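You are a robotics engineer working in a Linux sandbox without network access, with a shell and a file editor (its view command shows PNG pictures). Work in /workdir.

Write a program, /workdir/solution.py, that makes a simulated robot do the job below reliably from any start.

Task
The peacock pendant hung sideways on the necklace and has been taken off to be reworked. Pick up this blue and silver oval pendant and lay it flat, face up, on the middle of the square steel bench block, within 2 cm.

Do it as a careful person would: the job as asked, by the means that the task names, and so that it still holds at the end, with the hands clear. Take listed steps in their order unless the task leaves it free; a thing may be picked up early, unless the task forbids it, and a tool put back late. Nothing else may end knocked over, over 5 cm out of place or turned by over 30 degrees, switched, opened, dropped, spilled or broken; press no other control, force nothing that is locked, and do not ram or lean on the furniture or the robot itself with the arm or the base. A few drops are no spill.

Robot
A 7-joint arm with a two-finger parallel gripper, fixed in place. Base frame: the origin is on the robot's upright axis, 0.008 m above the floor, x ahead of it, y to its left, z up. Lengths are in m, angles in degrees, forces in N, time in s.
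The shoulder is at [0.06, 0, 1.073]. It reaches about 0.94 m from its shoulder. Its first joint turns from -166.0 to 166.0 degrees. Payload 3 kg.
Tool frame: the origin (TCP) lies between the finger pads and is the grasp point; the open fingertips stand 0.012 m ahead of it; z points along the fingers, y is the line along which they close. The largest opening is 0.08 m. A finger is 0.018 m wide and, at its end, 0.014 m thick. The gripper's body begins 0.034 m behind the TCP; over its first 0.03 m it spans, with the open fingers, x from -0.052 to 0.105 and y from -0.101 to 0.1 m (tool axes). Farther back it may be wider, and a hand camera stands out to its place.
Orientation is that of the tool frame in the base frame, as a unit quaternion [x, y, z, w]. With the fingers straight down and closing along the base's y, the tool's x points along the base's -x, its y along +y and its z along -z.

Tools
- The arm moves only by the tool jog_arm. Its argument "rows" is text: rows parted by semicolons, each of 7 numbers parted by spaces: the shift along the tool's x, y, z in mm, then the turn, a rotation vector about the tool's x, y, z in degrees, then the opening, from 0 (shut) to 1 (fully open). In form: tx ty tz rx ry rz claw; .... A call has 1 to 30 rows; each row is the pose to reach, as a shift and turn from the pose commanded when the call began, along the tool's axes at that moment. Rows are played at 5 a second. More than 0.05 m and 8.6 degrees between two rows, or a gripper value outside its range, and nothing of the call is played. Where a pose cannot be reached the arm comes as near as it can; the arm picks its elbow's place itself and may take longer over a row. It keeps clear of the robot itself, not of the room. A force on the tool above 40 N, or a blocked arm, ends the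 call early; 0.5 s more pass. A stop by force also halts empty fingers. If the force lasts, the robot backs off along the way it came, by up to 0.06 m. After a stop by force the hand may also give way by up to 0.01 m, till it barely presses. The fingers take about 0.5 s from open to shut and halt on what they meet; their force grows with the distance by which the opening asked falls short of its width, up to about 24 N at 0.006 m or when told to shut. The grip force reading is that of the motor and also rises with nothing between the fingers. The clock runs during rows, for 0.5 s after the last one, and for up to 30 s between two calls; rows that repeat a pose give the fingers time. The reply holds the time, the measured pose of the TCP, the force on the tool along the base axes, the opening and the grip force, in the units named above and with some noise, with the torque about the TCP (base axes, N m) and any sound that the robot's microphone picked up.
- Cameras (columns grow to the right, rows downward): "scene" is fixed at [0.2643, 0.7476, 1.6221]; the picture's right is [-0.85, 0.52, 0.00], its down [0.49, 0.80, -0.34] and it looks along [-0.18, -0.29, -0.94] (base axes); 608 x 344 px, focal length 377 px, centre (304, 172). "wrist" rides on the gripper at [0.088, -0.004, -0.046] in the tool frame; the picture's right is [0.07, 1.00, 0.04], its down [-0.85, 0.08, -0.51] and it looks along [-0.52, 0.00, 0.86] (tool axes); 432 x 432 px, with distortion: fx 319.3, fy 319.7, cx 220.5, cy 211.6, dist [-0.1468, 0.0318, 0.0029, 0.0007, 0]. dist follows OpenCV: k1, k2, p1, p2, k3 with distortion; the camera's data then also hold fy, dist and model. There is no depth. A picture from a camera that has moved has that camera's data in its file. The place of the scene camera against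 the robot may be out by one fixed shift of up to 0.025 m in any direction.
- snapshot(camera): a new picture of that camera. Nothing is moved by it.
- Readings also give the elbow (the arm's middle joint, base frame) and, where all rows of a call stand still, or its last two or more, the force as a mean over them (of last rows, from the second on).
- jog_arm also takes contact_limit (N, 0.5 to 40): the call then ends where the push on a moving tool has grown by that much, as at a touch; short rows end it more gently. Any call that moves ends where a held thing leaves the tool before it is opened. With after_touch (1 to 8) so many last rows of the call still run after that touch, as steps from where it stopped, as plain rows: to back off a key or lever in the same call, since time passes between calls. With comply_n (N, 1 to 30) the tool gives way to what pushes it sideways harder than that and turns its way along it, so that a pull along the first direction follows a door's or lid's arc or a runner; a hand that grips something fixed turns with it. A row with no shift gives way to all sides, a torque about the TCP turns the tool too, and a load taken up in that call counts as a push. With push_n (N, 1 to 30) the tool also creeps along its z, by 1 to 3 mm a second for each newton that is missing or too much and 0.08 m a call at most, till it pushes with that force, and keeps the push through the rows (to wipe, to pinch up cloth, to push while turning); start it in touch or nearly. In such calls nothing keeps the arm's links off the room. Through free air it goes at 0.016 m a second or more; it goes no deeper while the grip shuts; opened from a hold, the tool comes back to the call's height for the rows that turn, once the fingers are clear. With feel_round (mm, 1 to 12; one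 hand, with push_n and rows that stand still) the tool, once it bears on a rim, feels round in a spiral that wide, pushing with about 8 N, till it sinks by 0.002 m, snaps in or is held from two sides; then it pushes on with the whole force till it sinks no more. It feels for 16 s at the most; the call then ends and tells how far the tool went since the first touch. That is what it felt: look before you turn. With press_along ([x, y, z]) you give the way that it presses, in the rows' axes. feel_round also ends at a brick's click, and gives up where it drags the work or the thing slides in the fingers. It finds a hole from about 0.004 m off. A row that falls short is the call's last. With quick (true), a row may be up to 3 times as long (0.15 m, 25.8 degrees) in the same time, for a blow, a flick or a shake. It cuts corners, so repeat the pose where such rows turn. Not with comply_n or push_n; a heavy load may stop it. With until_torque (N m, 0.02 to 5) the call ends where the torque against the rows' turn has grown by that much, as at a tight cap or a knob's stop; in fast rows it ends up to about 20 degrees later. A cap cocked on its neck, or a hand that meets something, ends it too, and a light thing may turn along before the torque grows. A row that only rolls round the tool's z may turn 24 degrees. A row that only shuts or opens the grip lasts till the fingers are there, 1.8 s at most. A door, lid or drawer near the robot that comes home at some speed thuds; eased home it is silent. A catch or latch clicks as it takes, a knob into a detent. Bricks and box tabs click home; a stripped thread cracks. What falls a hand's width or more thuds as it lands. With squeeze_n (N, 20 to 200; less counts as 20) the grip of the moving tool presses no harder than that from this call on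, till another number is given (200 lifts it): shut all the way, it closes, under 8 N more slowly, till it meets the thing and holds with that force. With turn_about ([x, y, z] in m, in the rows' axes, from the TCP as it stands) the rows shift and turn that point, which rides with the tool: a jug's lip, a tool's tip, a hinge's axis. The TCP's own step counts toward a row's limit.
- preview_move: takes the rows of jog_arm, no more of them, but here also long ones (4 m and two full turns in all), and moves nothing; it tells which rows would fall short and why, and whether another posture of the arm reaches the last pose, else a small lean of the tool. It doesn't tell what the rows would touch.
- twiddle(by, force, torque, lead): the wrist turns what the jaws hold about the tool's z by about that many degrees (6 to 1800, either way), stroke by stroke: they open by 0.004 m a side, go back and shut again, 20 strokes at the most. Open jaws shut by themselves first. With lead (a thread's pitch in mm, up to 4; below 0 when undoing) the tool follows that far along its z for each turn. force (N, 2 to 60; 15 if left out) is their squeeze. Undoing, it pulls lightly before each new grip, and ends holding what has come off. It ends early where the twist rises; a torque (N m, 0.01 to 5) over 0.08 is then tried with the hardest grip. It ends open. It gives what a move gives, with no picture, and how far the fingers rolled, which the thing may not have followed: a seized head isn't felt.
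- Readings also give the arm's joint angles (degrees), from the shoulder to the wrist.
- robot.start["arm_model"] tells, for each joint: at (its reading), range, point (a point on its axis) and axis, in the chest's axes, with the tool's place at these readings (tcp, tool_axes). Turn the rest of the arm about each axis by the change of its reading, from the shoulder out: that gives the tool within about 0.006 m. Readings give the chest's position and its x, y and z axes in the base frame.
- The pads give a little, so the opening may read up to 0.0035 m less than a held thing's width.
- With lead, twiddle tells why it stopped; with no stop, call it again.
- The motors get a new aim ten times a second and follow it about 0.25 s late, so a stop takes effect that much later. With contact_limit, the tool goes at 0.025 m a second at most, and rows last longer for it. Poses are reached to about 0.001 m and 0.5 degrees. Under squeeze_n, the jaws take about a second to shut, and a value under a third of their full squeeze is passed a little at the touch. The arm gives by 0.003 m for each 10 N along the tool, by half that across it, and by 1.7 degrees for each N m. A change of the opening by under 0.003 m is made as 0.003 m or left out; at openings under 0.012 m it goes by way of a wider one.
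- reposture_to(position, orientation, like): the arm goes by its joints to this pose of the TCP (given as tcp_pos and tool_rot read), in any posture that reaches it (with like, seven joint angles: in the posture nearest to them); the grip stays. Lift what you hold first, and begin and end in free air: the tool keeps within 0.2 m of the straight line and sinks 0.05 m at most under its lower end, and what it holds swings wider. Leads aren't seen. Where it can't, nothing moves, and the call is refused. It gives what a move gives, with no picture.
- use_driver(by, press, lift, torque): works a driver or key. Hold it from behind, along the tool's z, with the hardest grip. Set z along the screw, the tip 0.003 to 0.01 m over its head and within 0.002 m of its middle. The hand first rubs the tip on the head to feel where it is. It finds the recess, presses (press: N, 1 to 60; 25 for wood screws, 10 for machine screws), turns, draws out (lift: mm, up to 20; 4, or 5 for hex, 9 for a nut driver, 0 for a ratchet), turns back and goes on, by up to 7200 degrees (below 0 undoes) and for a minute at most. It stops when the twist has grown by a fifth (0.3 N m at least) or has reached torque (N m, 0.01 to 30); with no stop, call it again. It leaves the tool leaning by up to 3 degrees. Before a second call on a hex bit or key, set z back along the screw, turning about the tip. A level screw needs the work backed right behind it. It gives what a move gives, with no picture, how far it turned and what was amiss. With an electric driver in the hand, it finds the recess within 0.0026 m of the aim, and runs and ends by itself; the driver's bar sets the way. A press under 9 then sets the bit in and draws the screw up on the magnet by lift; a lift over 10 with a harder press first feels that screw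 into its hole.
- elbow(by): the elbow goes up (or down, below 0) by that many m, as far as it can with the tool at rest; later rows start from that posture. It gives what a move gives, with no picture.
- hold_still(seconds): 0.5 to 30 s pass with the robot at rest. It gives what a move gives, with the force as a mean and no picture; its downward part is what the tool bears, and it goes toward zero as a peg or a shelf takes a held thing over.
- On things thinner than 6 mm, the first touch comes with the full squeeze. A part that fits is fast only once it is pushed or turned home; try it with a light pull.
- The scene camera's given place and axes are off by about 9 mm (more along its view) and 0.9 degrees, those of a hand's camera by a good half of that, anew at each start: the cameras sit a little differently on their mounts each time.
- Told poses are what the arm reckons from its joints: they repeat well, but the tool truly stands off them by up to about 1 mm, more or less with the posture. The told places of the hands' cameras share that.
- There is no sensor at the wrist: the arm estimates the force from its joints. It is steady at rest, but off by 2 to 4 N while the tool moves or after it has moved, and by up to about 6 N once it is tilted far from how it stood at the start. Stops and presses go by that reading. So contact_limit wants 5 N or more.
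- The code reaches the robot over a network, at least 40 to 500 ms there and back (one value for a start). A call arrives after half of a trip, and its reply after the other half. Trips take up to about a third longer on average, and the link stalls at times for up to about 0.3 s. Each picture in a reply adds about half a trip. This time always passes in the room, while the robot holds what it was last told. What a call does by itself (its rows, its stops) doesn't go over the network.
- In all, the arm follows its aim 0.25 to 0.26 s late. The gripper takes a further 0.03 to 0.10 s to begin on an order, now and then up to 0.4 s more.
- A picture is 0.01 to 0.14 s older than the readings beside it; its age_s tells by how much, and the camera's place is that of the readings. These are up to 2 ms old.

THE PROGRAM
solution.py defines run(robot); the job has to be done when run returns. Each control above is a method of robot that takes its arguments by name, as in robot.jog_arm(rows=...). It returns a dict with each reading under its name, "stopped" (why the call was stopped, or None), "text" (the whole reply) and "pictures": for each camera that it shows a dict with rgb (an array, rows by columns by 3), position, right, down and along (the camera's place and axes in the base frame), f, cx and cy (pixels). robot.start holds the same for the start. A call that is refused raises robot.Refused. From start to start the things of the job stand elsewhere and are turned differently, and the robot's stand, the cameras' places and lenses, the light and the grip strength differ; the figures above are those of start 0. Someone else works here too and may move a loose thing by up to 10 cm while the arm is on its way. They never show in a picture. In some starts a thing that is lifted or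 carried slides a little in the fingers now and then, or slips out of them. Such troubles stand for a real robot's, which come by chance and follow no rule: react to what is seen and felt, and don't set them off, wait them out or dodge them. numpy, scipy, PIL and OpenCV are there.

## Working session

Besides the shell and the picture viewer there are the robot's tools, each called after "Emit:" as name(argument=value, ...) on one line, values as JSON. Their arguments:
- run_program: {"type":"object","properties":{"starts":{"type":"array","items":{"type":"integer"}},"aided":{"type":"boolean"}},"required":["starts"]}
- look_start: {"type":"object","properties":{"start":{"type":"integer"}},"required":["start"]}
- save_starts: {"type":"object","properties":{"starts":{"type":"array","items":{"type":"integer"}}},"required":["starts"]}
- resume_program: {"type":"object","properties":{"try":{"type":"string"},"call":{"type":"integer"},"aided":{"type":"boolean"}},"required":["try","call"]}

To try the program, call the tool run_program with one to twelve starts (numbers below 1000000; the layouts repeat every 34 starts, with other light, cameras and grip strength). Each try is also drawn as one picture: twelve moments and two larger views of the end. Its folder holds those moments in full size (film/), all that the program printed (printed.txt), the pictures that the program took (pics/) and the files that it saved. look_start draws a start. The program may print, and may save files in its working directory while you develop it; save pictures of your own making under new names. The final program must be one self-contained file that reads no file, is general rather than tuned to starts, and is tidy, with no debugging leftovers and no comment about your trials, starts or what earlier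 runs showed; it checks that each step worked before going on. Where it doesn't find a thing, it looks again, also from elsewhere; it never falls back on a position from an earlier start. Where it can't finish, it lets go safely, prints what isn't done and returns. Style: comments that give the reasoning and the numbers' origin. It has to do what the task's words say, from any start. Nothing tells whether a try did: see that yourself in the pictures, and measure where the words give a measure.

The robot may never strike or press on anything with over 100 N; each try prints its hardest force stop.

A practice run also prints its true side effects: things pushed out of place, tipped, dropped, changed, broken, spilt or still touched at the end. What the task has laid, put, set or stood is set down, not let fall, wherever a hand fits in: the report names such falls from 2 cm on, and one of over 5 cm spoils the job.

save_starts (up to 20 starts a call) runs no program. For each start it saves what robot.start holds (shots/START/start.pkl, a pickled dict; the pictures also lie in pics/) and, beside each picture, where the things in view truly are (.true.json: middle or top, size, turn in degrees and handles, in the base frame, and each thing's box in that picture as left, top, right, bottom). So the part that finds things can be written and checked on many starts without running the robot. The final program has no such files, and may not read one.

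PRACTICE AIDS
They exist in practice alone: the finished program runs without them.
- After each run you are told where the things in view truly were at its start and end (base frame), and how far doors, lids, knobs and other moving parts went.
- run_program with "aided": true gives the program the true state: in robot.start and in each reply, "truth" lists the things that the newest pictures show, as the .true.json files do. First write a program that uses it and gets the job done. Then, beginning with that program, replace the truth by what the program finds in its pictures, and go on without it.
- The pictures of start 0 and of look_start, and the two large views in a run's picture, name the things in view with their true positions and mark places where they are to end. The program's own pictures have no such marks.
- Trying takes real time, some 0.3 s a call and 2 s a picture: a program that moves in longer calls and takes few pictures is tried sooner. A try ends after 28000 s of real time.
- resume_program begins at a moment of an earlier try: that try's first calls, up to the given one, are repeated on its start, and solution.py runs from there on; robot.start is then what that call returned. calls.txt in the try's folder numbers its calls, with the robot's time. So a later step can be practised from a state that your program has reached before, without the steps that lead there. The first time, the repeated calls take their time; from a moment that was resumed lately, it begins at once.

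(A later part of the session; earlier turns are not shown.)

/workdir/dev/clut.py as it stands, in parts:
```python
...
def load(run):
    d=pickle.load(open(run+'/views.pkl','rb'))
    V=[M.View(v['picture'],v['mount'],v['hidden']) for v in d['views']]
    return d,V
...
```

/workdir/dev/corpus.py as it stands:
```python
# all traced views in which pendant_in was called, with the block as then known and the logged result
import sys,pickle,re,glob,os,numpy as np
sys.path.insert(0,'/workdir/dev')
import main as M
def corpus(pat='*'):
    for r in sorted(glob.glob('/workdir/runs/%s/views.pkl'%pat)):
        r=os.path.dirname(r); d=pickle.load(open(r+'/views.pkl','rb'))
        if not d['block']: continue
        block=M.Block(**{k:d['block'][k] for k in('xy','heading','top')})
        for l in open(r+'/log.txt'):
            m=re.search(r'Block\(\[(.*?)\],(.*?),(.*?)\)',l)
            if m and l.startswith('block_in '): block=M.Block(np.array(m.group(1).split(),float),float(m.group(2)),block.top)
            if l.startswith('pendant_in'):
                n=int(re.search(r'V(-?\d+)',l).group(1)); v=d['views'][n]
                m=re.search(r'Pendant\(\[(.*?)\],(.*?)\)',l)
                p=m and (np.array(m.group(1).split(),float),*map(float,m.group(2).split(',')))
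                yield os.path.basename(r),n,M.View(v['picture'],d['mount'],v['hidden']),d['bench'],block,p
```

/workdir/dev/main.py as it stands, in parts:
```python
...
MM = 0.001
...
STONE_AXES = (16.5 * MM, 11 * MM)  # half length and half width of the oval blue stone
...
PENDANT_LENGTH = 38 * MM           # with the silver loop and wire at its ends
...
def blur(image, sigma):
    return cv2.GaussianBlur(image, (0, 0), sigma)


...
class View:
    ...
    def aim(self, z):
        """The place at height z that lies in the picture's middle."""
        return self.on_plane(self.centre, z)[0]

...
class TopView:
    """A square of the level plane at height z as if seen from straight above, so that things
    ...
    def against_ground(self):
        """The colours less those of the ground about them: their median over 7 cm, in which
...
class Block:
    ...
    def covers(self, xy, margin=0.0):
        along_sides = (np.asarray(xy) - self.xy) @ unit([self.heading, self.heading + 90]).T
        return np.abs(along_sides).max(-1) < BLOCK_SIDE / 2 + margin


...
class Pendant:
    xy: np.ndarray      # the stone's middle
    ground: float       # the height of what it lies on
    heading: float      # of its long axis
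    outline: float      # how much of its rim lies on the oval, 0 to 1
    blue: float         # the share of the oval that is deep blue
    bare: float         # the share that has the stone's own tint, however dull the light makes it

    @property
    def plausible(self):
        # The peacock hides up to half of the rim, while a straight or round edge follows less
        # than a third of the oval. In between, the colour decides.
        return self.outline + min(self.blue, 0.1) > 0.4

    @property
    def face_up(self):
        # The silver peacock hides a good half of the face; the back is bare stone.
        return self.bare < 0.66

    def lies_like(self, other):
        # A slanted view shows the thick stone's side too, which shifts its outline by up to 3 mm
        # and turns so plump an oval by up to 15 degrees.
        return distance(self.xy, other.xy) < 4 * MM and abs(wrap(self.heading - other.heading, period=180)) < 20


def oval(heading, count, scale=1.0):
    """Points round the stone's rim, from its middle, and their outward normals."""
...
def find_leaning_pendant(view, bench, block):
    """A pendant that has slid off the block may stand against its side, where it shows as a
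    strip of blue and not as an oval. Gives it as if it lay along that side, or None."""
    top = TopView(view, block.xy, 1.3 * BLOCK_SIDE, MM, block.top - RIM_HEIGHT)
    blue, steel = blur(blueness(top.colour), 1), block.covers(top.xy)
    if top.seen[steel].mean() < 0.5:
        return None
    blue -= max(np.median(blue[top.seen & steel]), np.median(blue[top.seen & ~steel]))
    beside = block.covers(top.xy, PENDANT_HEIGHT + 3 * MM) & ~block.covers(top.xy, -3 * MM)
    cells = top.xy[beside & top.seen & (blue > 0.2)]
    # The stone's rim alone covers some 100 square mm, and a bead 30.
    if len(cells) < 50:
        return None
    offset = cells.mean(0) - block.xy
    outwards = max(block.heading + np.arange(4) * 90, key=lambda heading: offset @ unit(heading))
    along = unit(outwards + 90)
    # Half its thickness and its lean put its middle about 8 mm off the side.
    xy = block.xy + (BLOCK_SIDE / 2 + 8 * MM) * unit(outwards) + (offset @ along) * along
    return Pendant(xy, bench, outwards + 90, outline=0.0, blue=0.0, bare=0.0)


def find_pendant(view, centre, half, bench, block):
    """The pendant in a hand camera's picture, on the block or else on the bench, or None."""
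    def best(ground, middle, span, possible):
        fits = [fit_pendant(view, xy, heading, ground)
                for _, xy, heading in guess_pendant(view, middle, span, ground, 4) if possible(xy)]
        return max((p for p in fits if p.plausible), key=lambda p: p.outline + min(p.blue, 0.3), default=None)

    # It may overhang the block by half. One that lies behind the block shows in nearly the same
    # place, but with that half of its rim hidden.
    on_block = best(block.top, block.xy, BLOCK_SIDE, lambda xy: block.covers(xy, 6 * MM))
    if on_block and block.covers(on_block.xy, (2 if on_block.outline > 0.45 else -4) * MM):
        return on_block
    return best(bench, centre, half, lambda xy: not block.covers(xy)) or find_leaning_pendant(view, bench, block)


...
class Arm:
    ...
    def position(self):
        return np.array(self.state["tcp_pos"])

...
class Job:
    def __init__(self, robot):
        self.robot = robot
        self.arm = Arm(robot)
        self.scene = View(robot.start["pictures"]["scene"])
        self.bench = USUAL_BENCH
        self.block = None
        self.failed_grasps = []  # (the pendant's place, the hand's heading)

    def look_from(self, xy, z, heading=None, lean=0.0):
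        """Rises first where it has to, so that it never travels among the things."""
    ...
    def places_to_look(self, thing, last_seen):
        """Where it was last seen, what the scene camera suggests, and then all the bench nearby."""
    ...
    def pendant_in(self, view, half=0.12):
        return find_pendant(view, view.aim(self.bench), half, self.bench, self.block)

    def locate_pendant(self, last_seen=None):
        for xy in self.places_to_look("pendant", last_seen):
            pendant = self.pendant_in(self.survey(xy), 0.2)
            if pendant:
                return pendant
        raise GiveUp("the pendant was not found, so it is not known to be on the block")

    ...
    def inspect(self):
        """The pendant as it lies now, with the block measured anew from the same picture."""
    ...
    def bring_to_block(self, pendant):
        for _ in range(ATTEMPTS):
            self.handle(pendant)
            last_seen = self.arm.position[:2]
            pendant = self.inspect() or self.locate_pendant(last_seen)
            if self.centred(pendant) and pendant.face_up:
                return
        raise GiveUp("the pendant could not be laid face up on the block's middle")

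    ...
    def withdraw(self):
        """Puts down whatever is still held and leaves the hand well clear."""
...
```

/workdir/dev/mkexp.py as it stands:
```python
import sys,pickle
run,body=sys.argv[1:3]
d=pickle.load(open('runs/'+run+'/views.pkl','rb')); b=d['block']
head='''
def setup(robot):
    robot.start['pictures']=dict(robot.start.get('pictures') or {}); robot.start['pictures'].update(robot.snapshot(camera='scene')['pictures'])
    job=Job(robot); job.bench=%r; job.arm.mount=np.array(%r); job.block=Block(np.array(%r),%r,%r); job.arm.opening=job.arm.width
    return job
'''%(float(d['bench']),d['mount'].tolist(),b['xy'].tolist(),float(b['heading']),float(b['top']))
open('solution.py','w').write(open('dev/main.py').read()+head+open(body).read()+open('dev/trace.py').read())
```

```bash
cd /workdir && python - <<'E'
s=open('dev/main.py').read()
def rep(a,b):
    global s
    assert s.count(a)==1,(s.count(a),a); s=s.replace(a,b)
rep('''def find_pendant(view, centre, half, bench, block):
    """The pendant in a hand camera's picture, on the block or else on the bench, or None."""
''','''def find_propped_pendant(view, near, bench, block):
    """A pendant that has fallen may stand on edge against a tool. It is then told by its colour
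    and its length alone, and so only within the 12 cm that it may have rolled. Or gives None."""
    top = TopView(view, near, 0.12, MM, bench + STONE_AXES[1])
    red, green, blue = cv2.split(blur(top.against_ground(), 0.8))
    deep_blue = (blue - (red + green) / 2 > 0.25) & (red < -0.5) & top.seen
    count, labels = cv2.connectedComponents(cv2.dilate(np.uint8(deep_blue), np.ones((5, 5))))  # over its wire
    for patch in sorted((deep_blue & (labels == k) for k in range(1, count)), key=np.sum, reverse=True):
        cells = top.xy[patch]
        if len(cells) < 80:  # square mm, a little under its rim's area
            break
        along = np.linalg.eigh(np.cov(cells.T))[1][:, 1]
        # Its blue outdoes its green by about 0.5, and that of steel or turquoise by half as much.
        # The purple pliers' handles have more red than green.
        like_stone = np.median((blue - green)[patch]) > 0.33 and np.median((green - red)[patch]) > 0
        if like_stone and 0.55 < np.ptp(cells @ along) / PENDANT_LENGTH < 1.1 and not block.covers(cells.mean(0)):
            return Pendant(cells.mean(0), bench, np.degrees(np.arctan2(along[1], along[0])))
    return None


def find_pendant(view, centre, half, bench, block, fallen_near):
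    """The pendant in a hand camera's picture, on the block or else on the bench, or None."""
''')
rep('''    return best(bench, centre, half, lambda xy: not block.covers(xy)) or find_leaning_pendant(view, bench, block)
''','''    flat = best(bench, centre, half, lambda xy: not block.covers(xy))
    if fallen_near is None or (flat and flat.outline > 0.45):
        return flat
    # On edge, one side of it may still follow the oval.
    return (None if flat else find_leaning_pendant(view, bench, block)) or find_propped_pendant(view, fallen_near, bench, block) or flat
''')
rep('''    outline: float      # how much of its rim lies on the oval, 0 to 1
    blue: float         # the share of the oval that is deep blue
    bare: float         # the share that has the stone's own tint, however dull the light makes it
''','''    outline: float = 0  # how much of its rim lies on the oval, 0 to 1
    blue: float = 0     # the share of the oval that is deep blue
    bare: float = 0     # the share that has the stone's own tint, however dull the light makes it
''')
rep("outwards + 90, outline=0.0, blue=0.0, bare=0.0)","outwards + 90)")
rep('''        self.failed_grasps = []  # (the pendant's place, the hand's heading)
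''','''        self.failed_grasps = []  # (the pendant's place, the hand's heading)
        self.last_handled = None  # where the hand was when the last go at the pendant ended
''')
rep("half, self.bench, self.block)\n","half, self.bench, self.block, self.last_handled)\n")
rep('''    def locate_pendant(self, last_seen=None):
        for xy in self.places_to_look("pendant", last_seen):''','''    def locate_pendant(self):
        for xy in self.places_to_look("pendant", self.last_handled):''')
rep('''            last_seen = self.arm.position[:2]
            pendant = self.inspect() or self.locate_pendant(last_seen)''','''            self.last_handled = self.arm.position[:2]
            pendant = self.inspect() or self.locate_pendant()''')
open('dev/main.py','w').write(s)
E
cat > dev/e23.py <<'E'
def run(robot):
    job=setup(robot); job.last_handled=job.arm.position[:2]
    try: job.bring_to_block(job.inspect() or job.locate_pendant())
    except GiveUp as e: print('GIVEUP',e)
    job.withdraw()
E
cat > dev/cmp.py <<'E'
import sys,numpy as np,pickle
sys.path.insert(0,'/workdir/dev')
import main as M
from corpus import corpus
np.set_printoptions(precision=3,suppress=True)
f=lambda p: p and '%s g%.3f h%.0f o%.2f'%(p.xy,p.ground,p.heading%180,p.outline)
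for run,n,V,bench,block,p in corpus():
    if p and p[3]>0.5 : continue
    flat=M.find_pendant(V,V.aim(bench),0.12,bench,block,None)
    if flat and (flat.outline>0.45 or flat.ground>bench): continue
    l=M.find_leaning_pendant(V,bench,block); u=M.find_propped_pendant(V,V.aim(bench),bench,block)
    if flat or l or u: print(run,n,'flat',f(flat),'| lean',f(l),'| prop',f(u))
E
time python dev/cmp.py; python dev/mkexp.py 047_start424 dev/e23.py
```

```text
006_start0 8 flat [0.348 0.357] g0.752 h23 o0.37 | lean None | prop [0.34  0.361] g0.752 h27 o0.00
007_start107 8 flat [0.061 0.604] g0.756 h172 o0.44 | lean None | prop [0.06  0.596] g0.756 h145 o0.00
007_start110 11 flat [0.068 0.532] g0.756 h34 o0.40 | lean None | prop [0.066 0.52 ] g0.756 h12 o0.00
007_start111 6 flat [0.115 0.653] g0.764 h146 o0.44 | lean None | prop [0.109 0.647] g0.764 h129 o0.00
007_start115 8 flat [0.213 0.591] g0.762 h115 o0.44 | lean None | prop None
007_start115 10 flat [0.212 0.589] g0.762 h98 o0.42 | lean None | prop [0.202 0.588] g0.762 h76 o0.00
011_start117 9 flat [0.203 0.465] g0.768 h139 o0.36 | lean None | prop [0.209 0.467] g0.768 h86 o0.00
017_start118 17 flat [0.252 0.697] g0.763 h54 o0.39 | lean None | prop [0.256 0.705] g0.763 h171 o0.00
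017_start118 18 flat [0.252 0.697] g0.763 h54 o0.41 | lean [0.261 0.711] g0.763 h138 o0.00 | prop [0.256 0.706] g0.763 h174 o0.00
017_start118 19 flat [0.251 0.693] g0.763 h88 o0.33 | lean [0.26  0.712] g0.763 h138 o0.00 | prop None
017_start118 36 flat [0.287 0.737] g0.763 h87 o0.37 | lean None | prop [0.291 0.746] g0.763 h172 o0.00
018_start118 8 flat None | lean [0.285 0.744] g0.763 h138 o0.00 | prop [0.284 0.746] g0.763 h137 o0.00
028_start26 28 flat None | lean None | prop [0.378 0.793] g0.771 h68 o0.00
028_start26 33 flat [0.374 0.812] g0.771 h115 o0.30 | lean None | prop [0.378 0.794] g0.771 h74 o0.00
028_start26 40 flat [0.376 0.791] g0.771 h109 o0.45 | lean None | prop [0.372 0.782] g0.771 h115 o0.00
028_start26 45 flat None | lean None | prop [0.379 0.792] g0.771 h73 o0.00
028_start26 54 flat [0.376 0.791] g0.771 h108 o0.42 | lean None | prop [0.372 0.781] g0.771 h112 o0.00
028_start26 55 flat [0.375 0.793] g0.771 h89 o0.44 | lean None | prop [0.367 0.784] g0.771 h111 o0.00
028_start26 59 flat None | lean None | prop [0.379 0.794] g0.771 h81 o0.00
028_start26 63 flat None | lean None | prop [0.378 0.794] g0.771 h78 o0.00
028_start26 70 flat None | lean None | prop [0.378 0.794] g0.771 h75 o0.00
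028_start26 74 flat None | lean None | prop [0.379 0.794] g0.771 h82 o0.00
028_start26 79 flat None | lean None | prop [0.378 0.794] g0.771 h74 o0.00
028_start26 83 flat None | lean None | prop [0.378 0.794] g0.771 h75 o0.00
028_start26 92 flat None | lean None | prop [0.378 0.794] g0.771 h78 o0.00
028_start26 96 flat None | lean None | prop [0.378 0.794] g0.771 h76 o0.00
028_start26 103 flat None | lean None | prop [0.378 0.794] g0.771 h73 o0.00
028_start26 106 flat [0.376 0.791] g0.771 h106 o0.45 | lean None | prop [0.373 0.782] g0.771 h115 o0.00
028_start26 118 flat None | lean None | prop [0.378 0.793] g0.771 h70 o0.00
028_start26 125 flat None | lean None | prop [0.373 0.782] g0.771 h109 o0.00
028_start27 26 flat [0.339 0.753] g0.751 h14 o0.40 | lean [0.356 0.747] g0.751 h60 o0.00 | prop [0.353 0.749] g0.751 h73 o0.00
028_start27 28 flat [0.346 0.751] g0.751 h133 o0.41 | lean [0.353 0.742] g0.751 h60 o0.00 | prop [0.351 0.745] g0.751 h68 o0.00
028_start27 31 flat [0.34  0.753] g0.751 h9 o0.40 | lean [0.357 0.748] g0.751 h60 o0.00 | prop [0.354 0.75 ] g0.751 h78 o0.00
028_start27 33 flat [0.342 0.749] g0.751 h46 o0.37 | lean [0.358 0.749] g0.751 h60 o0.00 | prop [0.354 0.75 ] g0.751 h79 o0.00
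028_start27 35 flat [0.342 0.75 ] g0.751 h48 o0.39 | lean [0.358 0.748] g0.751 h60 o0.00 | prop [0.354 0.75 ] g0.751 h79 o0.00
028_start27 37 flat [0.34  0.753] g0.751 h9 o0.38 | lean [0.357 0.748] g0.751 h60 o0.00 | prop [0.354 0.75 ] g0.751 h77 o0.00
028_start27 39 flat [0.342 0.749] g0.751 h47 o0.38 | lean [0.358 0.748] g0.751 h60 o0.00 | prop [0.354 0.75 ] g0.751 h78 o0.00
028_start27 41 flat [0.339 0.755] g0.751 h172 o0.37 | lean [0.357 0.748] g0.751 h60 o0.00 | prop [0.354 0.75 ] g0.751 h78 o0.00
028_start27 44 flat [0.34  0.754] g0.751 h178 o0.38 | lean [0.356 0.748] g0.751 h60 o0.00 | prop [0.354 0.75 ] g0.751 h78 o0.00
028_start27 46 flat [0.34  0.752] g0.751 h12 o0.38 | lean [0.357 0.75 ] g0.751 h60 o0.00 | prop [0.354 0.751] g0.751 h81 o0.00
028_start27 48 flat [0.341 0.75 ] g0.751 h40 o0.38 | lean [0.357 0.749] g0.751 h60 o0.00 | prop [0.354 0.75 ] g0.751 h77 o0.00
028_start27 50 flat [0.339 0.754] g0.751 h178 o0.35 | lean [0.356 0.749] g0.751 h60 o0.00 | prop [0.354 0.75 ] g0.751 h76 o0.00
028_start27 52 flat [0.34  0.753] g0.751 h8 o0.39 | lean [0.356 0.749] g0.751 h60 o0.00 | prop [0.354 0.75 ] g0.751 h80 o0.00
028_start27 54 flat [0.342 0.75 ] g0.751 h42 o0.36 | lean [0.357 0.749] g0.751 h60 o0.00 | prop [0.354 0.751] g0.751 h80 o0.00
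028_start27 57 flat [0.346 0.752] g0.751 h132 o0.37 | lean [0.356 0.748] g0.751 h60 o0.00 | prop [0.354 0.75 ] g0.751 h77 o0.00
028_start27 60 flat [0.345 0.752] g0.751 h137 o0.42 | lean [0.353 0.742] g0.751 h60 o0.00 | prop [0.351 0.745] g0.751 h69 o0.00
028_start27 63 flat [0.346 0.751] g0.751 h134 o0.38 | lean [0.357 0.748] g0.751 h60 o0.00 | prop [0.354 0.75 ] g0.751 h77 o0.00
028_start27 69 flat [0.346 0.751] g0.751 h133 o0.42 | lean [0.354 0.741] g0.751 h56 o0.00 | prop [0.351 0.745] g0.751 h69 o0.00
028_start27 72 flat [0.341 0.75 ] g0.751 h42 o0.38 | lean [0.357 0.749] g0.751 h60 o0.00 | prop [0.354 0.751] g0.751 h78 o0.00
028_start27 74 flat [0.345 0.752] g0.751 h135 o0.37 | lean [0.357 0.749] g0.751 h60 o0.00 | prop [0.354 0.75 ] g0.751 h79 o0.00
028_start27 80 flat [0.349 0.748] g0.751 h101 o0.34 | lean [0.361 0.753] g0.751 h56 o0.00 | prop None
028_start27 82 flat [0.346 0.751] g0.751 h130 o0.39 | lean [0.361 0.753] g0.751 h56 o0.00 | prop None
028_start27 85 flat [0.345 0.752] g0.751 h133 o0.42 | lean [0.353 0.741] g0.751 h56 o0.00 | prop [0.351 0.745] g0.751 h68 o0.00
028_start27 88 flat [0.34  0.755] g0.751 h174 o0.39 | lean [0.357 0.748] g0.751 h60 o0.00 | prop [0.354 0.75 ] g0.751 h79 o0.00
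028_start27 93 flat [0.346 0.751] g0.751 h136 o0.37 | lean [0.358 0.748] g0.751 h56 o0.00 | prop [0.354 0.75 ] g0.751 h77 o0.00
030_start26 25 flat [0.318 0.661] g0.770 h2 o0.41 | lean [0.324 0.67 ] g0.770 h36 o0.00 | prop [0.321 0.666] g0.770 h178 o0.00
030_start27 29 flat None | lean [0.351 0.739] g0.751 h60 o0.00 | prop None
030_start27 31 flat None | lean [0.351 0.738] g0.751 h60 o0.00 | prop None
030_start27 33 flat None | lean [0.351 0.738] g0.751 h60 o0.00 | prop None
030_start27 35 flat None | lean [0.351 0.739] g0.751 h60 o0.00 | prop None
030_start27 37 flat None | lean [0.351 0.738] g0.751 h60 o0.00 | prop None
030_start27 39 flat None | lean [0.351 0.738] g0.751 h60 o0.00 | prop None
030_start27 42 flat None | lean [0.351 0.738] g0.751 h60 o0.00 | prop None
030_start27 44 flat None | lean [0.351 0.739] g0.751 h60 o0.00 | prop None
030_start27 46 flat None | lean [0.351 0.739] g0.751 h60 o0.00 | prop None
030_start27 48 flat None | lean [0.351 0.738] g0.751 h60 o0.00 | prop None
030_start27 50 flat None | lean [0.351 0.738] g0.751 h60 o0.00 | prop None
030_start27 52 flat None | lean [0.351 0.739] g0.751 h60 o0.00 | prop None
030_start27 55 flat None | lean [0.352 0.738] g0.751 h60 o0.00 | prop None
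030_start27 57 flat None | lean [0.352 0.738] g0.751 h60 o0.00 | prop None
030_start27 59 flat None | lean [0.352 0.738] g0.751 h60 o0.00 | prop None
030_start27 61 flat None | lean [0.352 0.738] g0.751 h60 o0.00 | prop None
030_start27 63 flat None | lean [0.352 0.738] g0.751 h60 o0.00 | prop None
030_start27 65 flat None | lean [0.352 0.738] g0.751 h60 o0.00 | prop None
030_start27 68 flat None | lean [0.352 0.738] g0.751 h60 o0.00 | prop None
030_start27 70 flat None | lean [0.352 0.738] g0.751 h60 o0.00 | prop None
030_start27 72 flat None | lean [0.352 0.738] g0.751 h60 o0.00 | prop None
030_start27 74 flat None | lean [0.351 0.738] g0.751 h60 o0.00 | prop None
030_start27 76 flat None | lean [0.351 0.738] g0.751 h60 o0.00 | prop None
030_start27 78 flat None | lean [0.35  0.736] g0.751 h60 o0.00 | prop [0.351 0.74 ] g0.751 h61 o0.00
030_start27 81 flat None | lean [0.352 0.738] g0.751 h60 o0.00 | prop None
030_start27 83 flat None | lean [0.351 0.738] g0.751 h60 o0.00 | prop None
030_start27 85 flat None | lean [0.352 0.738] g0.751 h60 o0.00 | prop None
030_start27 87 flat None | lean [0.351 0.738] g0.751 h60 o0.00 | prop None
030_start27 89 flat None | lean [0.352 0.738] g0.751 h60 o0.00 | prop None
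030_start27 91 flat None | lean [0.352 0.738] g0.751 h60 o0.00 | prop None
030_start27 94 flat None | lean [0.352 0.739] g0.751 h60 o0.00 | prop None
030_start27 96 flat None | lean [0.351 0.738] g0.751 h60 o0.00 | prop None
030_start27 98 flat None | lean [0.351 0.738] g0.751 h60 o0.00 | prop None
030_start27 100 flat None | lean [0.352 0.739] g0.751 h60 o0.00 | prop None
030_start27 102 flat None | lean [0.351 0.738] g0.751 h60 o0.00 | prop None
030_start27 104 flat None | lean [0.351 0.738] g0.751 h60 o0.00 | prop None
030_start27 107 flat None | lean [0.352 0.739] g0.751 h60 o0.00 | prop None
030_start27 109 flat None | lean [0.352 0.738] g0.751 h60 o0.00 | prop None
030_start27 111 flat None | lean [0.352 0.738] g0.751 h60 o0.00 | prop None
030_start27 113 flat None | lean [0.352 0.738] g0.751 h60 o0.00 | prop None
030_start27 115 flat None | lean [0.352 0.738] g0.751 h60 o0.00 | prop None
030_start27 117 flat None | lean [0.352 0.738] g0.751 h60 o0.00 | prop None
030_start27 120 flat None | lean [0.353 0.738] g0.751 h56 o0.00 | prop None
030_start27 122 flat None | lean [0.353 0.738] g0.751 h56 o0.00 | prop None
030_start27 124 flat None | lean [0.353 0.738] g0.751 h56 o0.00 | prop None
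030_start27 126 flat None | lean [0.353 0.738] g0.751 h56 o0.00 | prop None
030_start27 128 flat None | lean [0.352 0.737] g0.751 h56 o0.00 | prop None
030_start27 130 flat None | lean [0.353 0.738] g0.751 h56 o0.00 | prop None
030_start27 133 flat None | lean [0.352 0.738] g0.751 h60 o0.00 | prop None
030_start27 135 flat None | lean [0.352 0.738] g0.751 h60 o0.00 | prop None
030_start27 137 flat None | lean [0.352 0.739] g0.751 h60 o0.00 | prop None
030_start27 139 flat None | lean [0.352 0.738] g0.751 h60 o0.00 | prop None
030_start27 141 flat None | lean [0.352 0.738] g0.751 h60 o0.00 | prop None
030_start27 143 flat None | lean [0.352 0.738] g0.751 h60 o0.00 | prop None
030_start27 146 flat None | lean [0.352 0.739] g0.751 h60 o0.00 | prop None
030_start27 148 flat None | lean [0.352 0.738] g0.751 h60 o0.00 | prop None
030_start27 150 flat None | lean [0.352 0.738] g0.751 h60 o0.00 | prop None
030_start27 152 flat None | lean [0.352 0.738] g0.751 h60 o0.00 | prop None
030_start27 154 flat None | lean [0.352 0.738] g0.751 h60 o0.00 | prop None
030_start27 156 flat None | lean [0.352 0.738] g0.751 h60 o0.00 | prop None
030_start27 159 flat None | lean [0.353 0.738] g0.751 h56 o0.00 | prop None
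030_start27 161 flat None | lean [0.353 0.738] g0.751 h56 o0.00 | prop None
030_start27 163 flat None | lean [0.353 0.738] g0.751 h56 o0.00 | prop None
030_start27 165 flat None | lean [0.353 0.738] g0.751 h56 o0.00 | prop None
030_start27 167 flat None | lean [0.353 0.738] g0.751 h56 o0.00 | prop None
030_start27 169 flat None | lean [0.353 0.738] g0.751 h56 o0.00 | prop None
030_start27 172 flat None | lean [0.353 0.738] g0.751 h56 o0.00 | prop None
030_start27 174 flat None | lean [0.353 0.738] g0.751 h56 o0.00 | prop None
030_start27 176 flat None | lean [0.353 0.738] g0.751 h56 o0.00 | prop None
030_start27 178 flat None | lean [0.352 0.738] g0.751 h56 o0.00 | prop None
030_start27 180 flat None | lean [0.353 0.738] g0.751 h56 o0.00 | prop None
030_start27 182 flat None | lean [0.353 0.738] g0.751 h56 o0.00 | prop None
030_start27 185 flat None | lean [0.352 0.738] g0.751 h60 o0.00 | prop None
030_start27 187 flat None | lean [0.352 0.738] g0.751 h60 o0.00 | prop None
030_start27 189 flat None | lean [0.352 0.738] g0.751 h60 o0.00 | prop None
030_start27 191 flat None | lean [0.352 0.738] g0.751 h60 o0.00 | prop None
030_start27 193 flat None | lean [0.352 0.738] g0.751 h60 o0.00 | prop None
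030_start27 195 flat None | lean [0.352 0.738] g0.751 h60 o0.00 | prop None
030_start27 198 flat None | lean [0.352 0.739] g0.751 h60 o0.00 | prop None
030_start27 200 flat None | lean [0.352 0.739] g0.751 h60 o0.00 | prop None
030_start27 202 flat None | lean [0.351 0.738] g0.751 h60 o0.00 | prop None
030_start27 204 flat None | lean [0.351 0.739] g0.751 h60 o0.00 | prop None
030_start27 206 flat None | lean [0.352 0.739] g0.751 h60 o0.00 | prop None
030_start27 208 flat None | lean [0.351 0.739] g0.751 h60 o0.00 | prop None
030_start28 66 flat [0.298 0.64 ] g0.762 h86 o0.39 | lean None | prop [0.293 0.631] g0.762 h116 o0.00
031_start107 9 flat [-0.02   0.651] g0.756 h172 o0.44 | lean None | prop None
031_start209 6 flat [0.06  0.605] g0.756 h170 o0.43 | lean None | prop [0.056 0.597] g0.756 h157 o0.00
036_start12 44 flat [0.267 0.705] g0.752 h9 o0.44 | lean None | prop None
036_start27 26 flat None | lean [0.352 0.739] g0.751 h60 o0.00 | prop None
036_start27 35 flat None | lean [0.384 0.652] g0.751 h146 o0.00 | prop [0.385 0.654] g0.751 h173 o0.00
036_start27 37 flat None | lean [0.384 0.652] g0.751 h146 o0.00 | prop [0.386 0.655] g0.751 h174 o0.00
036_start27 38 flat None | lean [0.383 0.651] g0.751 h146 o0.00 | prop [0.385 0.654] g0.751 h171 o0.00
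036_start27 39 flat None | lean [0.385 0.65 ] g0.751 h146 o0.00 | prop [0.386 0.653] g0.751 h3 o0.00
036_start27 42 flat None | lean [0.384 0.651] g0.751 h146 o0.00 | prop [0.385 0.654] g0.751 h9 o0.00
036_start27 44 flat None | lean [0.386 0.654] g0.751 h150 o0.00 | prop [0.385 0.655] g0.751 h8 o0.00
036_start27 47 flat None | lean [0.386 0.651] g0.751 h146 o0.00 | prop [0.386 0.655] g0.751 h71 o0.00
036_start33 15 flat None | lean [0.387 0.663] g0.751 h72 o0.00 | prop [0.381 0.661] g0.751 h72 o0.00
036_start33 16 flat None | lean [0.386 0.659] g0.751 h72 o0.00 | prop [0.383 0.662] g0.751 h74 o0.00
036_start33 18 flat None | lean [0.386 0.659] g0.751 h72 o0.00 | prop [0.382 0.661] g0.751 h77 o0.00
036_start33 19 flat None | lean None | prop [0.735 0.381] g0.751 h103 o0.00
036_start33 28 flat None | lean [0.386 0.658] g0.751 h72 o0.00 | prop [0.381 0.661] g0.751 h78 o0.00
036_start33 29 flat None | lean [0.387 0.663] g0.751 h72 o0.00 | prop None
036_start6 20 flat [0.26  0.764] g0.754 h4 o0.42 | lean None | prop [0.25  0.766] g0.754 h9 o0.00
036_start6 23 flat [0.266 0.775] g0.754 h36 o0.39 | lean None | prop [0.265 0.774] g0.754 h53 o0.00
036_start6 29 flat [0.263 0.771] g0.754 h52 o0.44 | lean [0.272 0.761] g0.754 h60 o0.00 | prop [0.268 0.766] g0.754 h74 o0.00
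036_start6 31 flat [0.262 0.77 ] g0.754 h51 o0.43 | lean [0.273 0.762] g0.754 h60 o0.00 | prop [0.268 0.767] g0.754 h71 o0.00
036_start6 36 flat [0.261 0.771] g0.754 h46 o0.39 | lean [0.272 0.763] g0.754 h60 o0.00 | prop [0.269 0.767] g0.754 h67 o0.00
036_start6 37 flat [0.267 0.773] g0.754 h109 o0.39 | lean [0.268 0.757] g0.754 h60 o0.00 | prop [0.264 0.766] g0.754 h120 o0.00
036_start6 91 flat [0.341 0.792] g0.754 h134 o0.35 | lean [0.341 0.774] g0.754 h150 o0.00 | prop [0.34  0.784] g0.754 h125 o0.00
036_start6 93 flat [0.341 0.792] g0.754 h134 o0.36 | lean [0.341 0.775] g0.754 h150 o0.00 | prop [0.34  0.784] g0.754 h125 o0.00
038_start33 0 flat None | lean [0.387 0.664] g0.751 h72 o0.00 | prop [0.382 0.662] g0.751 h73 o0.00
038_start33 1 flat None | lean [0.385 0.66 ] g0.751 h72 o0.00 | prop [0.383 0.662] g0.751 h77 o0.00
038_start33 2 flat None | lean [0.384 0.657] g0.751 h72 o0.00 | prop None
038_start33 3 flat None | lean [0.385 0.66 ] g0.751 h72 o0.00 | prop [0.383 0.663] g0.751 h77 o0.00
039_start13 58 flat [0.39  0.789] g0.763 h55 o0.44 | lean None | prop [0.386 0.781] g0.763 h47 o0.00
039_start13 106 flat None | lean [0.336 0.67 ] g0.763 h146 o0.00 | prop [0.336 0.674] g0.763 h34 o0.00
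039_start13 107 flat None | lean [0.335 0.67 ] g0.763 h146 o0.00 | prop [0.338 0.676] g0.763 h34 o0.00
039_start13 109 flat None | lean None | prop [0.33  0.673] g0.763 h50 o0.00
039_start13 110 flat [0.337 0.674] g0.763 h20 o0.43 | lean [0.333 0.671] g0.763 h146 o0.00 | prop [0.334 0.671] g0.763 h22 o0.00
039_start13 111 flat [0.338 0.669] g0.763 h45 o0.31 | lean None | prop [0.336 0.675] g0.763 h33 o0.00
039_start13 113 flat None | lean None | prop [0.338 0.676] g0.763 h35 o0.00
039_start13 117 flat None | lean [0.335 0.67 ] g0.763 h146 o0.00 | prop [0.335 0.675] g0.763 h38 o0.00
039_start13 118 flat None | lean [0.335 0.67 ] g0.763 h146 o0.00 | prop None
039_start13 120 flat None | lean [0.337 0.669] g0.763 h146 o0.00 | prop None
039_start16 42 flat [0.313 0.698] g0.763 h64 o0.38 | lean [0.313 0.703] g0.763 h48 o0.00 | prop [0.313 0.699] g0.763 h49 o0.00
039_start17 58 flat [0.269 0.629] g0.761 h160 o0.31 | lean None | prop None
039_start17 114 flat [0.224 0.758] g0.761 h79 o0.39 | lean None | prop [0.225 0.756] g0.761 h60 o0.00
040_start16 0 flat None | lean [0.229 0.688] g0.763 h142 o0.00 | prop [0.231 0.688] g0.763 h87 o0.00
040_start16 2 flat [0.232 0.688] g0.763 h58 o0.31 | lean [0.232 0.686] g0.763 h142 o0.00 | prop [0.237 0.692] g0.763 h76 o0.00
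040_start16 3 flat [0.232 0.695] g0.763 h80 o0.36 | lean [0.23  0.687] g0.763 h142 o0.00 | prop [0.233 0.69 ] g0.763 h83 o0.00
040_start16 4 flat None | lean [0.233 0.685] g0.763 h142 o0.00 | prop None
040_start16 6 flat None | lean [0.232 0.686] g0.763 h142 o0.00 | prop [0.236 0.692] g0.763 h77 o0.00
041_start19 22 flat [0.244 0.684] g0.756 h99 o0.31 | lean [0.243 0.681] g0.756 h134 o0.00 | prop [0.247 0.686] g0.756 h113 o0.00
041_start19 23 flat None | lean [0.242 0.682] g0.756 h134 o0.00 | prop [0.246 0.686] g0.756 h113 o0.00
041_start19 24 flat [0.249 0.68 ] g0.756 h85 o0.39 | lean [0.245 0.678] g0.756 h134 o0.00 | prop None
041_start19 25 flat None | lean [0.242 0.682] g0.756 h134 o0.00 | prop [0.247 0.687] g0.756 h109 o0.00
043_start308 9 flat [0.166 0.457] g0.761 h128 o0.35 | lean None | prop [0.158 0.453] g0.761 h110 o0.00
043_start315 6 flat [0.117 0.651] g0.765 h147 o0.40 | lean None | prop [0.111 0.645] g0.765 h132 o0.00
043_start315 8 flat [0.128 0.703] g0.765 h125 o0.38 | lean None | prop None
real	1m0.126s
user	0m59.815s
sys	0m0.536s
```

Emit:
resume_program(try="045_start424", call=26)

```text
start 424: the program ran to its end; ended at 148 s after 69 calls; force stops 0; side effects: flat pliers was pushed out of place; picture: runs/048_start424/film.png
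truly, at the start (base frame, m): peacock pendant middle [0.394, 0.417, 0.769], turned -180.0 degrees; bench block face top [0.266, 0.711, 0.782], turned -47.0 degrees
truly, at the end (base frame, m): peacock pendant middle [0.277, 0.708, 0.788], turned 61.0 degrees; bench block face top [0.265, 0.709, 0.782], turned -48.0 degrees; steel bench block middle [0.265, 0.709, 0.773], turned -42.0 degrees; turquoise bead middle [0.335, 0.698, 0.767], turned -22.0 degrees; flat-nose pliers handle middle [0.301, 0.76, 0.782], turned to -0.0 degrees (shut 17.0, open 0.0); flat-nose pliers middle [0.335, 0.753, 0.77], turned 66.0 degrees; copper disc middle [0.299, 0.776, 0.764], turned -67.0 degrees; copper disc middle [0.182, 0.831, 0.764], turned -37.0 degrees; caliper slide middle [0.313, 0.873, 0.77], slid to 0.022 (shut 0.0, open 0.1); digital caliper middle [0.341, 0.86, 0.768], turned -1.0 degrees; tiger eye bead middle [0.5, 0.762, 0.773], turned 42.0 degrees; chain-nose pliers middle [0.562, 0.487, 0.768], turned -50.0 degrees; chasing hammer middle [0.186, 0.847, 0.776], turned 89.0 degrees; tiger eye bead middle [0.518, 0.775, 0.773], turned 89.0 degrees; bead box catch middle [0.546, 0.827, 0.921], turned to -0.0 degrees (shut 0.0, open 30.0); chain-nose pliers handle middle [0.586, 0.518, 0.768], turned to -0.0 degrees (shut 17.0, open 0.0)
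truly, parts that move: flat-nose pliers handle turns from 17 (shut) to 0 (open) degrees: -0 at the start, -0 to -0 on the way, -0 at the end; chain-nose pliers handle turns from 17 (shut) to 0 (open) degrees: -0 at the start, -0 to -0 on the way, -0 at the end; bead box catch turns from 0 (shut) to 30 (open) degrees: -0 at the start, -0 to -0 on the way, -0 at the end; caliper slide slides from 0 (shut) to 100 (open) mm: 22 at the start, 22 to 22 on the way, 22 at the end; bead box lid turns from 0 (shut) to 105 (open) degrees: 93.4 at the start, 93.4 to 93.4 on the way, 93.4 at the end; large jump ring end turns from 0 (shut) to 35 (open) degrees: 0 at the start, 0 to 0 on the way, 0 at the end
```

```bash
cd /workdir && python dev/summ.py 048; python - <<'E'
import pickle,cv2,numpy as np
d=pickle.load(open('runs/048_start424/views.pkl','rb'))
ims=[]
for n,v in enumerate(d['views']):
    im=np.uint8(255*(v['picture']['rgb'][:,:,::-1]/255.)**0.7).copy(); cv2.putText(im,'V%d'%n,(5,22),0,0.7,(0,255,255),2); ims.append(im)
while len(ims)%4: ims.append(ims[0]*0)
cv2.imwrite('/tmp/c.png',np.vstack([np.hstack(ims[i:i+4]) for i in range(0,len(ims),4)]))
E
```

```text
424 V0:0.309,0.618,h156,o0.83,b0.95 V1:0.309,0.614,h154,o0.00,b0.00 G(50,0,0.007) V2:0.307,0.612,h167,o0.00,b0.00 V3:0.309,0.615,h152,o0.00,b0.00 G(40,0.002,0.005) pick:True w0.0184 carry:T w0.0180 set noblock V6:NONE V7:0.268,0.713,h44,o0.52,b0.82 V8:0.267,0.714,h47,o0.38,b0.52 G(0,0,0.007) V9:0.294,0.739,h138,o0.00,b0.00 V10:0.259,0.714,h185,o0.47,b0.94 V11:0.263,0.712,h41,o0.39,b0.67 G(0,0,0.007) V12:NONE V13:0.261,0.710,h18,o0.33,b0.47 G(0,0,0.007) V14:NONE V15:0.261,0.711,h32,o0.42,b0.62 G(0,0,0.007) pick:True w0.0076 carry:T w0.0076 LAY set V19:0.277,0.708,h153,o0.52,b0.37
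```

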